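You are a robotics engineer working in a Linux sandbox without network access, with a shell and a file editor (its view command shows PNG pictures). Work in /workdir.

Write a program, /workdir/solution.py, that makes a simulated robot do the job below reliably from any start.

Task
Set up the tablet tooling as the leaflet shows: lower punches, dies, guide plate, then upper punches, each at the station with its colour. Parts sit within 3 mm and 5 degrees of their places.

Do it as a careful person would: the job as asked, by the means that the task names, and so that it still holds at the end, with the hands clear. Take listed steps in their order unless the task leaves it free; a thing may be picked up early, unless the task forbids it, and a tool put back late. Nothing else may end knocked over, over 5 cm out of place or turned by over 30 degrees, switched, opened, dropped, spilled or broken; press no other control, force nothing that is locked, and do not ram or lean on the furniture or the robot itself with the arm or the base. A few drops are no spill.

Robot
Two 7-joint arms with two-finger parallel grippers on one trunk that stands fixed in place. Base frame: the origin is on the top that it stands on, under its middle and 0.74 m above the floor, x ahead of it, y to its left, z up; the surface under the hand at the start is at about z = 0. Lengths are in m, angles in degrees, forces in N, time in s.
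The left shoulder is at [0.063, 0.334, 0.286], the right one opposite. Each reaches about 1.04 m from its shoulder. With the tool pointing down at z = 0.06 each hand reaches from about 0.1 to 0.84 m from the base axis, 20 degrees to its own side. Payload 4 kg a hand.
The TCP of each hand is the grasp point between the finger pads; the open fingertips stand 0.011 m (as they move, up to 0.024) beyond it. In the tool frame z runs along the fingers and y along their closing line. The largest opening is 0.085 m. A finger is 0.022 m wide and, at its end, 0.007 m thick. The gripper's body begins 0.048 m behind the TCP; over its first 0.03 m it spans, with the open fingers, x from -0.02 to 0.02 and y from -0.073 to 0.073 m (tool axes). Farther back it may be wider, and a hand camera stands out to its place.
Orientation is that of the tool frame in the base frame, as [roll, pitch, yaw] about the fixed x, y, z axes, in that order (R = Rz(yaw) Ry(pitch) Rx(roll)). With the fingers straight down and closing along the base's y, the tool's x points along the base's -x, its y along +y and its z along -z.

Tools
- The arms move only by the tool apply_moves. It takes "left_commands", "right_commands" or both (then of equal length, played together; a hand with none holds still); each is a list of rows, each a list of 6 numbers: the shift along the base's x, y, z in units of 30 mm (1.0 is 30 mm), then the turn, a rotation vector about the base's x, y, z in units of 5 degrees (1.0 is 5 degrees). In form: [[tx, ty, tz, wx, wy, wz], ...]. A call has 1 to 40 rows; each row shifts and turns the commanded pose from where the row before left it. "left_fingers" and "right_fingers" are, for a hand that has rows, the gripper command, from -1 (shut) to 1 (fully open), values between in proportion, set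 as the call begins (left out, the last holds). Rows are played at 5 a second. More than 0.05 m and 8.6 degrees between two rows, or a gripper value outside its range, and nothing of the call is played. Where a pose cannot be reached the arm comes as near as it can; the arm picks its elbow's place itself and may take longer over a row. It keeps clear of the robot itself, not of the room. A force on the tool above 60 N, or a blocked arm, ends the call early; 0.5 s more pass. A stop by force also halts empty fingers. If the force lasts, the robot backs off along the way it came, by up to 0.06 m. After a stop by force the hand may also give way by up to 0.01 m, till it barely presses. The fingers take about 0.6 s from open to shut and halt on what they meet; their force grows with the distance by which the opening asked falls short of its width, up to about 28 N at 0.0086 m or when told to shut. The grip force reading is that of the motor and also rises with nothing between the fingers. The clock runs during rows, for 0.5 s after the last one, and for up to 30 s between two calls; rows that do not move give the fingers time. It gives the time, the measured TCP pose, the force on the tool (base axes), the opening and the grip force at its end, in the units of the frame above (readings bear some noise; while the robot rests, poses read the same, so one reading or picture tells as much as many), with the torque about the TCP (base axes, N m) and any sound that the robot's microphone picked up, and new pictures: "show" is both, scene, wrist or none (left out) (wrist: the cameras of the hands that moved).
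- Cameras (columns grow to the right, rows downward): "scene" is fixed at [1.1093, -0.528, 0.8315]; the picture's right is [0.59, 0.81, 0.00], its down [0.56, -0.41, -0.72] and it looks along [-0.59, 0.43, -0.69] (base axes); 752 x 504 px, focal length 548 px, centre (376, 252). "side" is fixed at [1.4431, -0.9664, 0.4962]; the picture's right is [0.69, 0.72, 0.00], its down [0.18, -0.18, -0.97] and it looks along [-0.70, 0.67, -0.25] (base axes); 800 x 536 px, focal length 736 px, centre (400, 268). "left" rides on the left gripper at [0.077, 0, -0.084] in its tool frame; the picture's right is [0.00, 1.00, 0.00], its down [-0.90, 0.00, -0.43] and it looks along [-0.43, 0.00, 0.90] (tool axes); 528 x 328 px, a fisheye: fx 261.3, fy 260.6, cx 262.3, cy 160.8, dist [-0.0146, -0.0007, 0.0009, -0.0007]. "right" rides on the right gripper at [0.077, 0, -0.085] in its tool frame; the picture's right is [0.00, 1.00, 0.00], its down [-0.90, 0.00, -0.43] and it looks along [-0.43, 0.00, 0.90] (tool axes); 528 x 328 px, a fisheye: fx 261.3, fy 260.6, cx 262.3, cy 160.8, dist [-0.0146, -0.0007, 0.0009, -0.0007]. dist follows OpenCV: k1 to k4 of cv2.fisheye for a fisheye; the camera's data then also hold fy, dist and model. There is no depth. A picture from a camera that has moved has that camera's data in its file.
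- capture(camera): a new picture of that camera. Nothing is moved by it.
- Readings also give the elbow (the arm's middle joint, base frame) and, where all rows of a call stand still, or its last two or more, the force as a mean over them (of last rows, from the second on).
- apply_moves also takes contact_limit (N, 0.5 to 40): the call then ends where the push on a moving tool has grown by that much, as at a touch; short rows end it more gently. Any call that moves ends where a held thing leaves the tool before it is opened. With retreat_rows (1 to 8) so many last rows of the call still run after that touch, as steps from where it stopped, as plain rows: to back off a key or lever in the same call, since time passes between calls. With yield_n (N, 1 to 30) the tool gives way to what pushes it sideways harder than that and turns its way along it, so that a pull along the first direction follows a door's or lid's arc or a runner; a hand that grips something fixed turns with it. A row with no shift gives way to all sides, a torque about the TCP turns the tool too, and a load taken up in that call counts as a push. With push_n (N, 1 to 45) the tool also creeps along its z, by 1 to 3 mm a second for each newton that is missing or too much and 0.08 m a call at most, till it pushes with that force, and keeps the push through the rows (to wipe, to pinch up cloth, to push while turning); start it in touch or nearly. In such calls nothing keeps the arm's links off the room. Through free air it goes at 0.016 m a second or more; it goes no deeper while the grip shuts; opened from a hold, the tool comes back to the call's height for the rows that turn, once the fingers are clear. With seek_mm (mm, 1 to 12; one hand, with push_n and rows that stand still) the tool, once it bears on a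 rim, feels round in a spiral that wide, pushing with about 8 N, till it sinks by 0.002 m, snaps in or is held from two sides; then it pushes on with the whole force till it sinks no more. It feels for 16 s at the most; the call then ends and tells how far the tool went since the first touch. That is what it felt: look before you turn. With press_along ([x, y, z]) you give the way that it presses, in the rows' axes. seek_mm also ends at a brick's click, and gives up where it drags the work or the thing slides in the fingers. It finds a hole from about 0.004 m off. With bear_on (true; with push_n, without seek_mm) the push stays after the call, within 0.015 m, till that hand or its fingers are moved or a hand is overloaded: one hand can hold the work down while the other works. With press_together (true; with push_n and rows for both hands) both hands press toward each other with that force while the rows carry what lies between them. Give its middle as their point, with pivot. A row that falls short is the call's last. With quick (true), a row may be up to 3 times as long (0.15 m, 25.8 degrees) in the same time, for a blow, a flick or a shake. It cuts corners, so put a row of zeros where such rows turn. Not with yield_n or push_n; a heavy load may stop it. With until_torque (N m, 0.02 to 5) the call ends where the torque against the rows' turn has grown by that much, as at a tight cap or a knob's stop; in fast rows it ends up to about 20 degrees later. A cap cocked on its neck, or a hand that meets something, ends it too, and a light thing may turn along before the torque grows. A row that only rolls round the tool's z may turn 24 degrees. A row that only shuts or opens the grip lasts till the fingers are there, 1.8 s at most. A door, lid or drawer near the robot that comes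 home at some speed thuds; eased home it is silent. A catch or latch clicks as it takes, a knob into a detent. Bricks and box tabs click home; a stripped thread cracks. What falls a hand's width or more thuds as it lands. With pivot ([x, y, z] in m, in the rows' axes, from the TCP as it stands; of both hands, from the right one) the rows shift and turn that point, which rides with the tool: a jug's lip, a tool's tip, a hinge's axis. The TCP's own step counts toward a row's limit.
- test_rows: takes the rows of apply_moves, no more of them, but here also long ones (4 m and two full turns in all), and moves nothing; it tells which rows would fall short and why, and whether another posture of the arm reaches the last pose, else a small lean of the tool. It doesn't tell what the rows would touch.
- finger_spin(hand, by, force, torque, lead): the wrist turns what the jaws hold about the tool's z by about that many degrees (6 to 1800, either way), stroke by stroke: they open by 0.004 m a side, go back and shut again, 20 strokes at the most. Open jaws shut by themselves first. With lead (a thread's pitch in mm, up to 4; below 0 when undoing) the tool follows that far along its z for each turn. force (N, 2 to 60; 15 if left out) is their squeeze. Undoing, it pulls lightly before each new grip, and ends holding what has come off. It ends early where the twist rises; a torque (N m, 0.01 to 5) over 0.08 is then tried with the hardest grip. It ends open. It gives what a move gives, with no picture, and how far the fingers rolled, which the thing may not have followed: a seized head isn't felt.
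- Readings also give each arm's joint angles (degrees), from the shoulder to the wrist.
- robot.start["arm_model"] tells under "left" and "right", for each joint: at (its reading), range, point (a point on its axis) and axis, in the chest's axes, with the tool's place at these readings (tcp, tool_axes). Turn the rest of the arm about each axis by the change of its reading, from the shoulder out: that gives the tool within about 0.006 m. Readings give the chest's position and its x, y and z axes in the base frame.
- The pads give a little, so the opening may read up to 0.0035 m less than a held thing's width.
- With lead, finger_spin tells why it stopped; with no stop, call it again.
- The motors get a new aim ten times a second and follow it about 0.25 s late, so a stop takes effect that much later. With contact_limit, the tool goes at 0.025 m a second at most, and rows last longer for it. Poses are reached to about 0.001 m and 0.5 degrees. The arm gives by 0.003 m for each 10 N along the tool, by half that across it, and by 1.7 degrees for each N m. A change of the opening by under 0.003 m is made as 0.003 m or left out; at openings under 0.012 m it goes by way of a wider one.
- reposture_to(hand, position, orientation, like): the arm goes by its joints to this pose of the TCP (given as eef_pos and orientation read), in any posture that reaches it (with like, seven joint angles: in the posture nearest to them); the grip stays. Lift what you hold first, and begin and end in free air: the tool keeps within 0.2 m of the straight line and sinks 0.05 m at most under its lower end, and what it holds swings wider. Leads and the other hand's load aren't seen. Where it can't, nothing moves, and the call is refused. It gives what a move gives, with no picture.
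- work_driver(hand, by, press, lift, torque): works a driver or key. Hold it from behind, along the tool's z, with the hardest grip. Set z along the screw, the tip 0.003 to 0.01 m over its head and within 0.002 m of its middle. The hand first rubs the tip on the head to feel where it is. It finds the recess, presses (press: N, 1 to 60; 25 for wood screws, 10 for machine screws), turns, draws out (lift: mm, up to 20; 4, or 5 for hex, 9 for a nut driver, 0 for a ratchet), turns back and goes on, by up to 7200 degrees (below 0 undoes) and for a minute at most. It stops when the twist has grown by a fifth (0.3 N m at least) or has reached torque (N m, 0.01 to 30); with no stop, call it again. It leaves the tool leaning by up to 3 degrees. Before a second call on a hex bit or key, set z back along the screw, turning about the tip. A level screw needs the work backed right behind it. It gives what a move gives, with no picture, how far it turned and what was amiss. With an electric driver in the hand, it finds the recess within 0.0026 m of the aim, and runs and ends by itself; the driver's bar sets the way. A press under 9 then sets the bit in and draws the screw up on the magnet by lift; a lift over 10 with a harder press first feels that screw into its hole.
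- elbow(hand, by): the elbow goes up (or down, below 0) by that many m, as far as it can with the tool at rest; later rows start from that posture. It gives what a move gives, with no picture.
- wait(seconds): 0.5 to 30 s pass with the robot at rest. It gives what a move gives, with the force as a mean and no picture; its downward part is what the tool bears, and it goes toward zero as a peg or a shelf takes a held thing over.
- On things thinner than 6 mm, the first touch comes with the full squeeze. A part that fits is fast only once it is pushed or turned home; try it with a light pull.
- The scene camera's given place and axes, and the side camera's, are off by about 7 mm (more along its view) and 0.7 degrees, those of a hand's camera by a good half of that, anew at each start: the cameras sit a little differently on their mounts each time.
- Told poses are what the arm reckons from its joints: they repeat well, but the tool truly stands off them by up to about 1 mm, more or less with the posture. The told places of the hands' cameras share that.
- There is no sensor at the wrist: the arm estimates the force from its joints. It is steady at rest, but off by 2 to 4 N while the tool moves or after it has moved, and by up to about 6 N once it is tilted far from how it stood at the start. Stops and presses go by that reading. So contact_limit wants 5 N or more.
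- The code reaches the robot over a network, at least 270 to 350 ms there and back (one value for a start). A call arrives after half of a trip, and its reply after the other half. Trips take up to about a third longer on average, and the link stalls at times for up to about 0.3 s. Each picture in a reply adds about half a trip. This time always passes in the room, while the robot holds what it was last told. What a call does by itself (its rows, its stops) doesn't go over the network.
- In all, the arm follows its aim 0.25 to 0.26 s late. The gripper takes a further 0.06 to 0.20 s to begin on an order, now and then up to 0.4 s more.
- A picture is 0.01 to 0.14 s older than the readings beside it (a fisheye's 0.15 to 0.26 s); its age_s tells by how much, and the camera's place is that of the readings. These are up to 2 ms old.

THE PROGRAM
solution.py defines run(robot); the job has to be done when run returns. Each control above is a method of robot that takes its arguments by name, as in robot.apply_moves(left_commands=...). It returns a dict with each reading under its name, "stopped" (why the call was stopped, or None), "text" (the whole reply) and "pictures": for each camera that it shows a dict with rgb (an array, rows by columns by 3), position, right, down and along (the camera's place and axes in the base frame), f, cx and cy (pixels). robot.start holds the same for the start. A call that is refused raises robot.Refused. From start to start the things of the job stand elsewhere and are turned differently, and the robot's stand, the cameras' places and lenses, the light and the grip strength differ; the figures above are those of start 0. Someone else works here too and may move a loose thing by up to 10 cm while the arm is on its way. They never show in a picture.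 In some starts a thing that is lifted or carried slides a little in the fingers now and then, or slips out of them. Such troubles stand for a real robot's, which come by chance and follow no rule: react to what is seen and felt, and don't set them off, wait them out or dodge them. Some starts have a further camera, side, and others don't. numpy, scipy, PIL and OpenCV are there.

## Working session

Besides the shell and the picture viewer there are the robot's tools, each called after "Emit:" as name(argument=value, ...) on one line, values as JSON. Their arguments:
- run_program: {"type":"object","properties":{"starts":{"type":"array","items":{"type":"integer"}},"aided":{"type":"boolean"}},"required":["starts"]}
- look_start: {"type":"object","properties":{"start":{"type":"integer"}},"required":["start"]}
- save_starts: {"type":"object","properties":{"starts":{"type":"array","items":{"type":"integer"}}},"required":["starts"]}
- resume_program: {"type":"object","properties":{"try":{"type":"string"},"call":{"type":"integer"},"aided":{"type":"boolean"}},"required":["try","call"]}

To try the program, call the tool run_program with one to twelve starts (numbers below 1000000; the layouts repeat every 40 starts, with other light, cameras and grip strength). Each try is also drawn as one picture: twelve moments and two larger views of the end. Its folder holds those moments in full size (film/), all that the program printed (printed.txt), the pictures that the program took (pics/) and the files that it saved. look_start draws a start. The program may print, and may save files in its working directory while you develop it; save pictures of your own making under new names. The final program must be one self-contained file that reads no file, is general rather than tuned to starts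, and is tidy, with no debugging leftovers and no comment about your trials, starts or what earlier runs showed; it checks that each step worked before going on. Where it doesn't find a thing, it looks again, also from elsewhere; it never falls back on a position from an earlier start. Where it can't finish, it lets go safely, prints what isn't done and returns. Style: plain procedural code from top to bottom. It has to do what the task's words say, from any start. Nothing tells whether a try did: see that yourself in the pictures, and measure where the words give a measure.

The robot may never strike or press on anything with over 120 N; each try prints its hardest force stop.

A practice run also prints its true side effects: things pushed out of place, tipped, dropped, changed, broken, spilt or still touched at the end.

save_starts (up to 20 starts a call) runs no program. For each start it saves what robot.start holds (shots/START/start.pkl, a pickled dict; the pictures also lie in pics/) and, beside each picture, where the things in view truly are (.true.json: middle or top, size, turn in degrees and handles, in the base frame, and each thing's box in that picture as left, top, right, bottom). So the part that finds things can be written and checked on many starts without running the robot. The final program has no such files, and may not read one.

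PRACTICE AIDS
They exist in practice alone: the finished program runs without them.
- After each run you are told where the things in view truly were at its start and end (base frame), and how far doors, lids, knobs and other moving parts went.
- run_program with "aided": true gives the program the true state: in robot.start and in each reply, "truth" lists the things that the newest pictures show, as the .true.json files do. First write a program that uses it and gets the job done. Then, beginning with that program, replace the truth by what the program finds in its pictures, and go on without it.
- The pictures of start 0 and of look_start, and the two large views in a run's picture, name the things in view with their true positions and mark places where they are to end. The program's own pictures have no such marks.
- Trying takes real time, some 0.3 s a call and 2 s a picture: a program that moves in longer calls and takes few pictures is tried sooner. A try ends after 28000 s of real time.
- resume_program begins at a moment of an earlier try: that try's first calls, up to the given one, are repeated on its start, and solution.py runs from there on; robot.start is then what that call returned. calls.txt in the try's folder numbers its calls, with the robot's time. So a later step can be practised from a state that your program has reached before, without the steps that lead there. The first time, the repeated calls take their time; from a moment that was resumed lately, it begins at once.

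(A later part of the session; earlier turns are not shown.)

Emit:
run_program(starts=[41,77,2,4,7,9,23,27,34,36], aided=true)

```text
start 41: the program ran to its end; ended at 830 s after 300 calls; force stops 0; side effects: none; picture: runs/012_start41/film.png
truly, at the start (base frame, m): red lower punch middle [0.595, -0.175, 0.044], turned 90.0 degrees; red die middle [0.475, -0.103, 0.02], turned 90.0 degrees; red upper punch middle [0.435, 0.448, 0.02], turned -18.0 degrees; yellow lower punch middle [0.656, -0.021, 0.044], turned -25.0 degrees; yellow die middle [0.505, -0.266, 0.016], turned 44.0 degrees; yellow upper punch middle [0.432, 0.375, 0.057], turned 6.0 degrees; green lower punch middle [0.595, -0.309, 0.035], turned -93.0 degrees; green die middle [0.457, -0.03, 0.02], turned 9.0 degrees; green upper punch middle [0.51, 0.279, 0.057], turned 85.0 degrees; blue lower punch middle [0.657, -0.097, 0.044], turned -131.0 degrees; blue die middle [0.507, -0.165, 0.02], turned 99.0 degrees; blue upper punch middle [0.556, 0.422, 0.057], turned 73.0 degrees; punch guide plate middle [0.652, 0.343, 0.028], turned 13.0 degrees; tooling head middle [0.515, 0.125, 0.074], turned 90.0 degrees; tooling leaflet middle [0.229, 0.041, 0.133], turned 89.0 degrees; tooling kit board middle [0.535, 0.125, 0.028], turned 90.0 degrees
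truly, at the end (base frame, m): red lower punch middle [0.542, 0.098, 0.056], turned -169.0 degrees; red die middle [0.475, -0.103, 0.02], turned 90.0 degrees; red upper punch middle [0.437, 0.447, 0.02], turned -18.0 degrees; yellow lower punch middle [0.616, 0.023, 0.019], turned -180.0 degrees; yellow die middle [0.505, -0.266, 0.016], turned 44.0 degrees; yellow upper punch middle [0.432, 0.375, 0.057], turned 6.0 degrees; green lower punch middle [0.488, 0.152, 0.056], turned -137.0 degrees; green die middle [0.457, -0.03, 0.02], turned 9.0 degrees; green upper punch middle [0.51, 0.279, 0.057], turned 85.0 degrees; blue lower punch middle [0.488, 0.098, 0.056], turned -78.0 degrees; blue die middle [0.507, -0.165, 0.02], turned 99.0 degrees; blue upper punch middle [0.556, 0.422, 0.057], turned 73.0 degrees; punch guide plate middle [0.652, 0.343, 0.028], turned 13.0 degrees
[126] TESTDROP yellow lower punch f=0.23 [ 105. -125.  145.]
[126] yellow lower punch: it slipped out of the fingers
[148] yellow lower punch: no place to pass it on
[176] yellow lower punch: no place to pass it on
[204] yellow lower punch: no place to pass it on
[232] yellow lower punch: no place to pass it on
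[259] yellow lower punch: no place to pass it on
[286] yellow lower punch: no place to pass it on
[299] Stopped: the yellow lower punch could not be seated.
[300] Not done: yellow lower punch, red die, yellow die, green die, blue die, guide plate, red upper punch, yellow upper punch, green upper punch, blue upper punch
[300] real 1104 cpu 145

start 77: the program ran to its end; ended at 1275 s after 553 calls; force stops 0; side effects: wt upper green was dropped, not set down; wt guide was dropped, not set down; wt lower red was dropped, not set down; picture: runs/012_start77/film.png
truly, at the start (base frame, m): red lower punch middle [0.72, -0.19, 0.044], turned -74.0 degrees; red die middle [0.58, -0.126, 0.02], turned -12.0 degrees; red upper punch middle [0.482, 0.394, 0.02], turned 4.0 degrees; yellow lower punch middle [0.669, -0.056, 0.044], turned -14.0 degrees; yellow die middle [0.51, -0.236, 0.02], turned 48.0 degrees; yellow upper punch middle [0.525, 0.3, 0.057], turned 90.0 degrees; green lower punch middle [0.722, -0.243, 0.044], turned 176.0 degrees; green die middle [0.49, -0.067, 0.02], turned -13.0 degrees; green upper punch middle [0.482, 0.247, 0.057], turned 121.0 degrees; blue lower punch middle [0.708, -0.145, 0.044], turned 115.0 degrees; blue die middle [0.575, -0.213, 0.02], turned 140.0 degrees; blue upper punch middle [0.57, 0.357, 0.057], turned 66.0 degrees; punch guide plate middle [0.661, 0.327, 0.028], turned -94.0 degrees; tooling leaflet middle [0.296, 0.001, 0.133], turned 99.0 degrees; tooling head middle [0.565, 0.075, 0.074], turned 90.0 degrees; tooling kit board middle [0.585, 0.075, 0.028], turned 90.0 degrees
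truly, at the end (base frame, m): red lower punch middle [0.592, 0.048, 0.056], turned 21.0 degrees; red die middle [0.592, 0.048, 0.086], turned -38.0 degrees; red upper punch middle [0.593, 0.048, 0.138], turned -45.0 degrees; yellow lower punch middle [0.592, 0.102, 0.056], turned -124.0 degrees; yellow die middle [0.592, 0.102, 0.086], turned -25.0 degrees; yellow upper punch middle [0.592, 0.102, 0.138], turned 104.0 degrees; green lower punch middle [0.538, 0.102, 0.056], turned 139.0 degrees; green die middle [0.538, 0.102, 0.086], turned -68.0 degrees; green upper punch middle [0.538, 0.102, 0.138], turned 168.0 degrees; blue lower punch middle [0.538, 0.048, 0.056], turned 131.0 degrees; blue die middle [0.538, 0.048, 0.086], turned -155.0 degrees; blue upper punch middle [0.539, 0.048, 0.139], turned 71.0 degrees; punch guide plate middle [0.565, 0.075, 0.146], turned -89.0 degrees
[103] TESTDROP red lower punch f=0.39 [ 110. -153.  151.]
[103] red lower punch: it slipped out of the fingers
[112] yellow lower punch: it is not where it was seen
[215] red die: it has moved
[306] TESTDROP guide plate f=0.39 [ 54. 159. 149.]
[306] guide plate: it slipped out of the fingers
[315] guide plate: no view of it
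[359] TESTDROP green upper punch f=0.68 [-82.  52. 220.]
[359] green upper punch: it slipped out of the fingers
[496] red upper punch: it slipped out of the fingers
[553] The tooling is set up.
[553] real 1754 cpu 177

start 2: the program ran to its end; ended at 1378 s after 564 calls; force stops 0; side effects: none; picture: runs/012_start2/film.png
truly, at the start (base frame, m): red lower punch middle [0.572, -0.106, 0.044], turned 121.0 degrees; red die middle [0.525, -0.053, 0.02], turned 90.0 degrees; red upper punch middle [0.482, 0.557, 0.018], turned -178.0 degrees; yellow lower punch middle [0.698, -0.031, 0.044], turned 177.0 degrees; yellow die middle [0.525, -0.169, 0.02], turned 90.0 degrees; yellow upper punch middle [0.525, 0.4, 0.057], turned 90.0 degrees; green lower punch middle [0.707, -0.153, 0.044], turned -141.0 degrees; green die middle [0.489, 0.014, 0.02], turned 90.0 degrees; green upper punch middle [0.515, 0.31, 0.057], turned 132.0 degrees; blue lower punch middle [0.585, -0.051, 0.044], turned -37.0 degrees; blue die middle [0.499, -0.122, 0.02], turned 7.0 degrees; blue upper punch middle [0.525, 0.455, 0.057], turned 90.0 degrees; punch guide plate middle [0.734, 0.416, 0.027], turned 31.0 degrees; tooling leaflet middle [0.242, 0.205, 0.133], turned 91.0 degrees; tooling head middle [0.565, 0.175, 0.074], turned 90.0 degrees; tooling kit board middle [0.585, 0.175, 0.028], turned 90.0 degrees
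truly, at the end (base frame, m): red lower punch middle [0.592, 0.148, 0.056], turned 28.0 degrees; red die middle [0.592, 0.148, 0.086], turned 37.0 degrees; red upper punch middle [0.592, 0.148, 0.138], turned 71.0 degrees; yellow lower punch middle [0.592, 0.202, 0.056], turned 106.0 degrees; yellow die middle [0.592, 0.202, 0.086], turned -137.0 degrees; yellow upper punch middle [0.592, 0.201, 0.138], turned 36.0 degrees; green lower punch middle [0.538, 0.202, 0.056], turned -173.0 degrees; green die middle [0.538, 0.202, 0.086], turned 29.0 degrees; green upper punch middle [0.539, 0.202, 0.138], turned 115.0 degrees; blue lower punch middle [0.538, 0.148, 0.056], turned 25.0 degrees; blue die middle [0.538, 0.148, 0.086], turned 58.0 degrees; blue upper punch middle [0.538, 0.148, 0.138], turned 91.0 degrees; punch guide plate middle [0.565, 0.175, 0.146], turned 0.0 degrees; tooling leaflet middle [0.239, 0.216, 0.133], turned 91.0 degrees
[90] yellow lower punch: it is not where it was seen
[152] green die: it has moved
[338] TESTDROP yellow upper punch f=0.55 [  5. 110. 197.]
[338] yellow upper punch: it slipped out of the fingers
[564] The tooling is set up.
[564] real 1857 cpu 232

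start 4: the program ran to its end; ended at 1787 s after 716 calls; force stops 0; side effects: wt upper blue was dropped, not set down; wt lower blue was dropped, not set down; wt guide was dropped, not set down; wt upper green was dropped, not set down; wt die red was dropped, not set down; picture: runs/012_start4/film.png
truly, at the start (base frame, m): red lower punch middle [0.609, -0.292, 0.044], turned 133.0 degrees; red die middle [0.509, -0.199, 0.02], turned 169.0 degrees; red upper punch middle [0.551, 0.408, 0.018], turned -138.0 degrees; yellow lower punch middle [0.583, -0.163, 0.044], turned 82.0 degrees; yellow die middle [0.443, -0.397, 0.011], turned 119.0 degrees; yellow upper punch middle [0.493, 0.212, 0.057], turned -4.0 degrees; green lower punch middle [0.616, -0.394, 0.035], turned 140.0 degrees; green die middle [0.522, -0.121, 0.02], turned -39.0 degrees; green upper punch middle [0.557, 0.182, 0.057], turned 140.0 degrees; blue lower punch middle [0.691, -0.195, 0.044], turned -73.0 degrees; blue die middle [0.525, -0.261, 0.02], turned 90.0 degrees; blue upper punch middle [0.487, 0.306, 0.057], turned 16.0 degrees; punch guide plate middle [0.728, 0.201, 0.028], turned -114.0 degrees; tooling leaflet middle [0.244, -0.065, 0.133], turned 83.0 degrees; tooling head middle [0.565, 0.025, 0.074], turned 90.0 degrees
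truly, at the end (base frame, m): red lower punch middle [0.592, -0.002, 0.056], turned -110.0 degrees; red die middle [0.592, -0.002, 0.086], turned 104.0 degrees; red upper punch middle [0.592, -0.002, 0.138], turned 52.0 degrees; yellow lower punch middle [0.592, 0.052, 0.056], turned 101.0 degrees; yellow die middle [0.592, 0.052, 0.086], turned 139.0 degrees; yellow upper punch middle [0.592, 0.052, 0.138], turned 39.0 degrees; green lower punch middle [0.538, 0.052, 0.056], turned 103.0 degrees; green die middle [0.538, 0.052, 0.086], turned -4.0 degrees; green upper punch middle [0.538, 0.053, 0.138], turned 105.0 degrees; blue lower punch middle [0.538, -0.002, 0.056], turned 124.0 degrees; blue die middle [0.538, -0.002, 0.086], turned 166.0 degrees; blue upper punch middle [0.538, -0.002, 0.138], turned 102.0 degrees; punch guide plate middle [0.565, 0.025, 0.146], turned 180.0 degrees
[81] TESTDROP blue lower punch f=0.36 [  56. -166.  150.]
[81] blue lower punch: it slipped out of the fingers
[100] TESTDROP red lower punch f=0.84 [ 32. -59. 166.]
[100] red lower punch: it slipped out of the fingers
[218] red lower punch: it has moved
[309] TESTDROP red die f=0.19 [ -43. -177.  139.]
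[309] red die: it slipped out of the fingers
[424] TESTDROP guide plate f=0.51 [ 83.  80. 159.]
[424] guide plate: it slipped out of the fingers
[465] neighbours lost ['red upper punch']
[482] TESTDROP blue upper punch f=0.55 [-43. 108. 195.]
[482] blue upper punch: it slipped out of the fingers
[524] TESTDROP green upper punch f=0.20 [  7. 146. 156.]
[524] green upper punch: it slipped out of the fingers
[581] blue upper punch: it is not where it was seen
[648] blue upper punch: no place to pass it on
[716] The tooling is set up.
[716] real 2280 cpu 300

start 7: the program ran to its end; ended at 1153 s after 486 calls; force stops 0; side effects: wt lower red was dropped, not set down; wt upper blue was dropped, not set down; wt lower blue was dropped, not set down; picture: runs/012_start7/film.png
truly, at the start (base frame, m): red lower punch middle [0.757, -0.127, 0.044], turned 135.0 degrees; red die middle [0.621, -0.161, 0.02], turned 135.0 degrees; red upper punch middle [0.223, 0.286, 0.019], turned 61.0 degrees; yellow lower punch middle [0.684, 0.033, 0.044], turned -22.0 degrees; yellow die middle [0.735, -0.228, 0.02], turned 12.0 degrees; yellow upper punch middle [0.301, 0.159, 0.057], turned 135.0 degrees; green lower punch middle [0.823, -0.119, 0.044], turned 129.0 degrees; green die middle [0.58, -0.12, 0.02], turned 135.0 degrees; green upper punch middle [0.383, 0.122, 0.057], turned 112.0 degrees; blue lower punch middle [0.673, -0.124, 0.044], turned -88.0 degrees; blue die middle [0.662, -0.202, 0.02], turned 135.0 degrees; blue upper punch middle [0.229, 0.182, 0.057], turned -28.0 degrees; punch guide plate middle [0.487, 0.264, 0.027], turned -122.0 degrees; tooling leaflet middle [0.237, -0.171, 0.133], turned 146.0 degrees; tooling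 head middle [0.488, 0.028, 0.074], turned 135.0 degrees; tooling kit board middle [0.502, 0.042, 0.028], turned 135.0 degrees
truly, at the end (base frame, m): red lower punch middle [0.526, 0.028, 0.056], turned 101.0 degrees; red die middle [0.526, 0.028, 0.086], turned 147.0 degrees; red upper punch middle [0.526, 0.028, 0.139], turned 178.0 degrees; yellow lower punch middle [0.488, 0.066, 0.056], turned -63.0 degrees; yellow die middle [0.488, 0.066, 0.086], turned 165.0 degrees; yellow upper punch middle [0.488, 0.066, 0.138], turned 82.0 degrees; green lower punch middle [0.45, 0.028, 0.056], turned 125.0 degrees; green die middle [0.45, 0.028, 0.086], turned 148.0 degrees; green upper punch middle [0.45, 0.028, 0.138], turned 114.0 degrees; blue lower punch middle [0.488, -0.01, 0.056], turned 122.0 degrees; blue die middle [0.488, -0.01, 0.086], turned -105.0 degrees; blue upper punch middle [0.489, -0.01, 0.138], turned 178.0 degrees; punch guide plate middle [0.488, 0.028, 0.146], turned -135.0 degrees
[57] TESTDROP blue lower punch f=0.63 [ -22. -119.  162.]
[57] blue lower punch: it slipped out of the fingers
[101] TESTDROP red lower punch f=0.68 [  39. -132.  166.]
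[101] red lower punch: it slipped out of the fingers
[363] TESTDROP blue upper punch f=0.65 [-42.  64. 209.]
[363] blue upper punch: it slipped out of the fingers
[486] The tooling is set up.
[486] real 1541 cpu 101

start 9: the program ran to its end; ended at 1538 s after 663 calls; force stops 0; side effects: none; picture: runs/012_start9/film.png
truly, at the start (base frame, m): red lower punch middle [0.679, -0.253, 0.044], turned -155.0 degrees; red die middle [0.525, -0.153, 0.02], turned 90.0 degrees; red upper punch middle [0.602, 0.422, 0.02], turned 94.0 degrees; yellow lower punch middle [0.67, -0.085, 0.044], turned -179.0 degrees; yellow die middle [0.637, -0.355, 0.011], turned -158.0 degrees; yellow upper punch middle [0.525, 0.3, 0.057], turned 90.0 degrees; green lower punch middle [0.762, -0.277, 0.009], turned -90.0 degrees; green die middle [0.576, -0.134, 0.02], turned 174.0 degrees; green upper punch middle [0.486, 0.252, 0.057], turned 43.0 degrees; blue lower punch middle [0.769, -0.156, 0.009], turned -91.0 degrees; blue die middle [0.563, -0.206, 0.02], turned 154.0 degrees; blue upper punch middle [0.584, 0.363, 0.057], turned -135.0 degrees; punch guide plate middle [0.683, 0.286, 0.028], turned 86.0 degrees; tooling head middle [0.565, 0.075, 0.074], turned 90.0 degrees; tooling leaflet middle [0.254, 0.008, 0.133], turned 71.0 degrees; tooling kit board middle [0.585, 0.075, 0.028], turned 90.0 degrees
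truly, at the end (base frame, m): red lower punch middle [0.592, 0.048, 0.056], turned -54.0 degrees; red die middle [0.592, 0.049, 0.086], turned 153.0 degrees; red upper punch middle [0.602, 0.421, 0.02], turned 94.0 degrees; yellow lower punch middle [0.592, 0.102, 0.056], turned 108.0 degrees; yellow die middle [0.592, 0.102, 0.086], turned -121.0 degrees; yellow upper punch middle [0.525, 0.3, 0.057], turned 90.0 degrees; green lower punch middle [0.538, 0.102, 0.056], turned -34.0 degrees; green die middle [0.538, 0.102, 0.086], turned 175.0 degrees; green upper punch middle [0.486, 0.252, 0.057], turned 43.0 degrees; blue lower punch middle [0.538, 0.048, 0.056], turned -53.0 degrees; blue die middle [0.538, 0.049, 0.086], turned -140.0 degrees; blue upper punch middle [0.584, 0.363, 0.057], turned -135.0 degrees; punch guide plate middle [0.571, 0.26, 0.036], turned -73.0 degrees
[57] TESTDROP red lower punch f=0.49 [  48. -191.  157.]
[57] red lower punch: it slipped out of the fingers
[284] green die: it slipped out of the fingers
[306] TESTDROP blue die f=0.19 [   1. -241.  140.]
[306] blue die: it slipped out of the fingers
[398] TESTDROP guide plate f=0.87 [  8.  35. 167.]
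[398] guide plate: it slipped out of the fingers
[450] guide plate: the fingers did not shut on it
[662] Stopped: the guide plate could not be seated.
[663] Not done: guide plate, red upper punch, yellow upper punch, green upper punch, blue upper punch
[663] real 1822 cpu 162

start 23: the program ran to its end; ended at 1768 s after 757 calls; force stops 0; side effects: wt lower blue was dropped, not set down; wt upper blue was dropped, not set down; wt guide was dropped, not set down; picture: runs/012_start23/film.png
truly, at the start (base frame, m): red lower punch middle [0.761, -0.263, 0.009], turned -97.0 degrees; red die middle [0.525, -0.203, 0.02], turned 90.0 degrees; red upper punch middle [0.489, 0.388, 0.018], turned 166.0 degrees; yellow lower punch middle [0.572, -0.14, 0.044], turned 51.0 degrees; yellow die middle [0.523, -0.339, 0.02], turned 57.0 degrees; yellow upper punch middle [0.557, 0.292, 0.057], turned -5.0 degrees; green lower punch middle [0.761, -0.326, 0.009], turned 78.0 degrees; green die middle [0.507, -0.153, 0.02], turned -37.0 degrees; green upper punch middle [0.496, 0.153, 0.057], turned 163.0 degrees; blue lower punch middle [0.678, -0.173, 0.044], turned -24.0 degrees; blue die middle [0.525, -0.261, 0.02], turned 90.0 degrees; blue upper punch middle [0.481, 0.321, 0.057], turned -36.0 degrees; punch guide plate middle [0.703, 0.239, 0.028], turned -116.0 degrees; tooling head middle [0.565, 0.025, 0.074], turned 90.0 degrees; tooling kit board middle [0.585, 0.025, 0.028], turned 90.0 degrees; tooling leaflet middle [0.313, 0.137, 0.133], turned 86.0 degrees
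truly, at the end (base frame, m): red lower punch middle [0.592, -0.002, 0.056], turned 98.0 degrees; red die middle [0.592, -0.002, 0.086], turned -24.0 degrees; red upper punch middle [0.592, -0.002, 0.138], turned -42.0 degrees; yellow lower punch middle [0.592, 0.052, 0.056], turned -34.0 degrees; yellow die middle [0.592, 0.052, 0.086], turned 65.0 degrees; yellow upper punch middle [0.592, 0.052, 0.138], turned -7.0 degrees; green lower punch middle [0.538, 0.052, 0.056], turned 175.0 degrees; green die middle [0.538, 0.052, 0.086], turned -60.0 degrees; green upper punch middle [0.538, 0.052, 0.138], turned 123.0 degrees; blue lower punch middle [0.538, -0.001, 0.056], turned 119.0 degrees; blue die middle [0.538, -0.002, 0.086], turned 175.0 degrees; blue upper punch middle [0.538, -0.002, 0.138], turned 31.0 degrees; punch guide plate middle [0.565, 0.025, 0.146], turned 180.0 degrees
[57] TESTDROP blue lower punch f=0.41 [  57. -117.  150.]
[57] blue lower punch: it slipped out of the fingers
[76] yellow lower punch: it slipped out of the fingers
[353] TESTDROP guide plate f=0.59 [ 52.  95. 159.]
[353] guide plate: it slipped out of the fingers
[536] TESTDROP blue upper punch f=0.49 [-50. 148. 189.]
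[536] blue upper punch: it slipped out of the fingers
[545] green upper punch: it is not where it was seen
[636] green upper punch: the fingers met something on the way down
[757] The tooling is set up.
[757] real 2150 cpu 180

start 27: the program ran to its end; ended at 898 s after 323 calls; force stops 0; side effects: none; picture: runs/012_start27/film.png
truly, at the start (base frame, m): red lower punch middle [0.788, -0.065, 0.044], turned -132.0 degrees; red die middle [0.634, -0.134, 0.02], turned 108.0 degrees; red upper punch middle [0.24, 0.302, 0.018], turned -112.0 degrees; yellow lower punch middle [0.68, -0.004, 0.044], turned 170.0 degrees; yellow die middle [0.752, -0.32, 0.011], turned -129.0 degrees; yellow upper punch middle [0.357, 0.216, 0.057], turned -155.0 degrees; green lower punch middle [0.886, -0.195, 0.035], turned -105.0 degrees; green die middle [0.631, -0.059, 0.02], turned -117.0 degrees; green upper punch middle [0.376, 0.109, 0.057], turned -3.0 degrees; blue lower punch middle [0.721, -0.092, 0.044], turned 135.0 degrees; blue die middle [0.64, -0.223, 0.02], turned 118.0 degrees; blue upper punch middle [0.286, 0.228, 0.057], turned 94.0 degrees; punch guide plate middle [0.472, 0.279, 0.027], turned -22.0 degrees; tooling leaflet middle [0.251, -0.192, 0.133], turned 155.0 degrees; tooling head middle [0.488, 0.028, 0.074], turned 135.0 degrees; tooling kit board middle [0.502, 0.042, 0.028], turned 135.0 degrees
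truly, at the end (base frame, m): red lower punch middle [0.526, 0.028, 0.056], turned -72.0 degrees; red die middle [0.634, -0.134, 0.02], turned 108.0 degrees; red upper punch middle [0.24, 0.302, 0.018], turned -112.0 degrees; yellow lower punch middle [0.488, 0.066, 0.056], turned 116.0 degrees; yellow die middle [0.752, -0.32, 0.011], turned -129.0 degrees; yellow upper punch middle [0.357, 0.216, 0.057], turned -155.0 degrees; green lower punch middle [0.886, -0.195, 0.035], turned -105.0 degrees; green die middle [0.631, -0.059, 0.02], turned -117.0 degrees; green upper punch middle [0.376, 0.109, 0.057], turned -3.0 degrees; blue lower punch middle [0.691, -0.109, 0.019], turned 42.0 degrees; blue die middle [0.64, -0.223, 0.02], turned 118.0 degrees; blue upper punch middle [0.286, 0.228, 0.057], turned 94.0 degrees; punch guide plate middle [0.472, 0.279, 0.027], turned -22.0 degrees
[57] TESTDROP blue lower punch f=0.18 [  57. -207.  138.]
[57] blue lower punch: it slipped out of the fingers
[101] TESTDROP red lower punch f=0.91 [ 42. -53. 166.]
[101] red lower punch: it slipped out of the fingers
[116] green lower punch: it has moved
[131] green lower punch: it has moved
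[146] green lower punch: it has moved
[161] green lower punch: it has moved
[220] green lower punch: it has moved
[234] green lower punch: it has moved
[248] green lower punch: it has moved
[321] Stopped: the green lower punch could not be seated.
[323] Not done: green lower punch, blue lower punch, red die, yellow die, green die, blue die, guide plate, red upper punch, yellow upper punch, green upper punch, blue upper punch
[323] real 1079 cpu 148

start 34: the program ran to its end; ended at 1417 s after 613 calls; force stops 0; side effects: wt lower green was dropped, not set down; wt guide was dropped, not set down; wt lower red was dropped, not set down; picture: runs/012_start34/film.png
truly, at the start (base frame, m): red lower punch middle [0.611, -0.321, 0.044], turned -23.0 degrees; red die middle [0.525, -0.253, 0.02], turned 90.0 degrees; red upper punch middle [0.487, 0.319, 0.019], turned 171.0 degrees; yellow lower punch middle [0.57, -0.173, 0.044], turned 33.0 degrees; yellow die middle [0.522, -0.459, 0.011], turned 167.0 degrees; yellow upper punch middle [0.482, 0.189, 0.057], turned -107.0 degrees; green lower punch middle [0.707, -0.374, 0.044], turned -178.0 degrees; green die middle [0.505, -0.205, 0.02], turned -175.0 degrees; green upper punch middle [0.505, 0.107, 0.057], turned 37.0 degrees; blue lower punch middle [0.711, -0.264, 0.044], turned -161.0 degrees; blue die middle [0.538, -0.357, 0.02], turned -135.0 degrees; blue upper punch middle [0.493, 0.269, 0.057], turned -69.0 degrees; punch guide plate middle [0.647, 0.224, 0.028], turned 165.0 degrees; tooling head middle [0.565, -0.025, 0.074], turned 90.0 degrees; tooling leaflet middle [0.242, -0.039, 0.133], turned 81.0 degrees; tooling kit board middle [0.585, -0.025, 0.028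], turned 90.0 degrees
truly, at the end (base frame, m): red lower punch middle [0.592, -0.052, 0.056], turned 124.0 degrees; red die middle [0.592, -0.052, 0.086], turned 0.0 degrees; red upper punch middle [0.489, 0.319, 0.018], turned 171.0 degrees; yellow lower punch middle [0.592, 0.002, 0.056], turned -36.0 degrees; yellow die middle [0.592, 0.002, 0.086], turned -90.0 degrees; yellow upper punch middle [0.482, 0.189, 0.057], turned -107.0 degrees; green lower punch middle [0.538, 0.002, 0.056], turned 141.0 degrees; green die middle [0.538, 0.002, 0.086], turned 122.0 degrees; green upper punch middle [0.505, 0.107, 0.057], turned 37.0 degrees; blue lower punch middle [0.538, -0.052, 0.056], turned -140.0 degrees; blue die middle [0.538, -0.052, 0.086], turned -49.0 degrees; blue upper punch middle [0.493, 0.269, 0.057], turned -69.0 degrees; punch guide plate middle [0.609, 0.067, 0.066], turned 160.0 degrees
[79] TESTDROP green lower punch f=0.39 [  83. -215.  151.]
[79] green lower punch: it slipped out of the fingers
[98] TESTDROP red lower punch f=0.29 [  33. -223.  144.]
[98] red lower punch: it slipped out of the fingers
[188] red lower punch: it slipped out of the fingers
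[272] red die: it slipped out of the fingers
[315] green die: it is not where it was seen
[405] TESTDROP guide plate f=0.64 [ 38.  91. 162.]
[405] guide plate: it slipped out of the fingers
[612] Stopped: the guide plate could not be seated.
[613] Not done: guide plate, red upper punch, yellow upper punch, green upper punch, blue upper punch
[613] real 1749 cpu 178

start 36: the program ran to its end; ended at 1070 s after 488 calls; force stops 0; side effects: none; picture: runs/012_start36/film.png
truly, at the start (base frame, m): red lower punch middle [0.709, -0.239, 0.044], turned 66.0 degrees; red die middle [0.574, -0.14, 0.02], turned 168.0 degrees; red upper punch middle [0.484, 0.42, 0.019], turned -2.0 degrees; yellow lower punch middle [0.702, -0.139, 0.044], turned 40.0 degrees; yellow die middle [0.439, -0.34, 0.011], turned 67.0 degrees; yellow upper punch middle [0.445, 0.316, 0.018], turned 128.0 degrees; green lower punch middle [0.726, -0.353, 0.035], turned 72.0 degrees; green die middle [0.491, -0.086, 0.02], turned 111.0 degrees; green upper punch middle [0.555, 0.189, 0.057], turned -110.0 degrees; blue lower punch middle [0.645, -0.175, 0.044], turned 90.0 degrees; blue die middle [0.488, -0.189, 0.02], turned 55.0 degrees; blue upper punch middle [0.589, 0.374, 0.057], turned 162.0 degrees; punch guide plate middle [0.698, 0.278, 0.028], turned -68.0 degrees; tooling leaflet middle [0.244, -0.012, 0.133], turned 102.0 degrees; tooling head middle [0.565, 0.075, 0.074], turned 90.0 degrees
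truly, at the end (base frame, m): red lower punch middle [0.592, 0.048, 0.056], turned 175.0 degrees; red die middle [0.592, 0.048, 0.086], turned 72.0 degrees; red upper punch middle [0.592, 0.048, 0.138], turned -26.0 degrees; yellow lower punch middle [0.592, 0.102, 0.056], turned -26.0 degrees; yellow die middle [0.592, 0.102, 0.086], turned 23.0 degrees; yellow upper punch middle [0.592, 0.102, 0.138], turned 121.0 degrees; green lower punch middle [0.538, 0.102, 0.056], turned 49.0 degrees; green die middle [0.539, 0.102, 0.086], turned 97.0 degrees; green upper punch middle [0.538, 0.102, 0.138], turned -109.0 degrees; blue lower punch middle [0.538, 0.048, 0.056], turned -176.0 degrees; blue die middle [0.538, 0.048, 0.086], turned 116.0 degrees; blue upper punch middle [0.538, 0.048, 0.138], turned -161.0 degrees; punch guide plate middle [0.565, 0.075, 0.146], turned -90.0 degrees
[149] TESTDROP green die f=0.55 [-51. -57. 157.]
[149] green die: it slipped out of the fingers
[163] blue die: it has moved
[436] red upper punch: it slipped out of the fingers
[488] The tooling is set up.
[488] real 1498 cpu 99
```

```bash
cd /workdir && wc -l src/*.py && ls runs | tail -30
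```

```text
  405 src/a_base.py
  280 src/b_see.py
  265 src/c_parts.py
  203 src/d_plan.py
  328 src/e_act.py
   51 src/z_run.py
 1532 total
007_start7
008_start1
008_start2
008_start20
008_start21
008_start22
008_start23
008_start31
008_start36
008_start39
008_start9
009_start0
009_start12
010_start1
010_start11
010_start18
010_start21
010_start33
010_start37
011_start0
012_start2
012_start23
012_start27
012_start34
012_start36
012_start4
012_start41
012_start7
012_start77
012_start9
```

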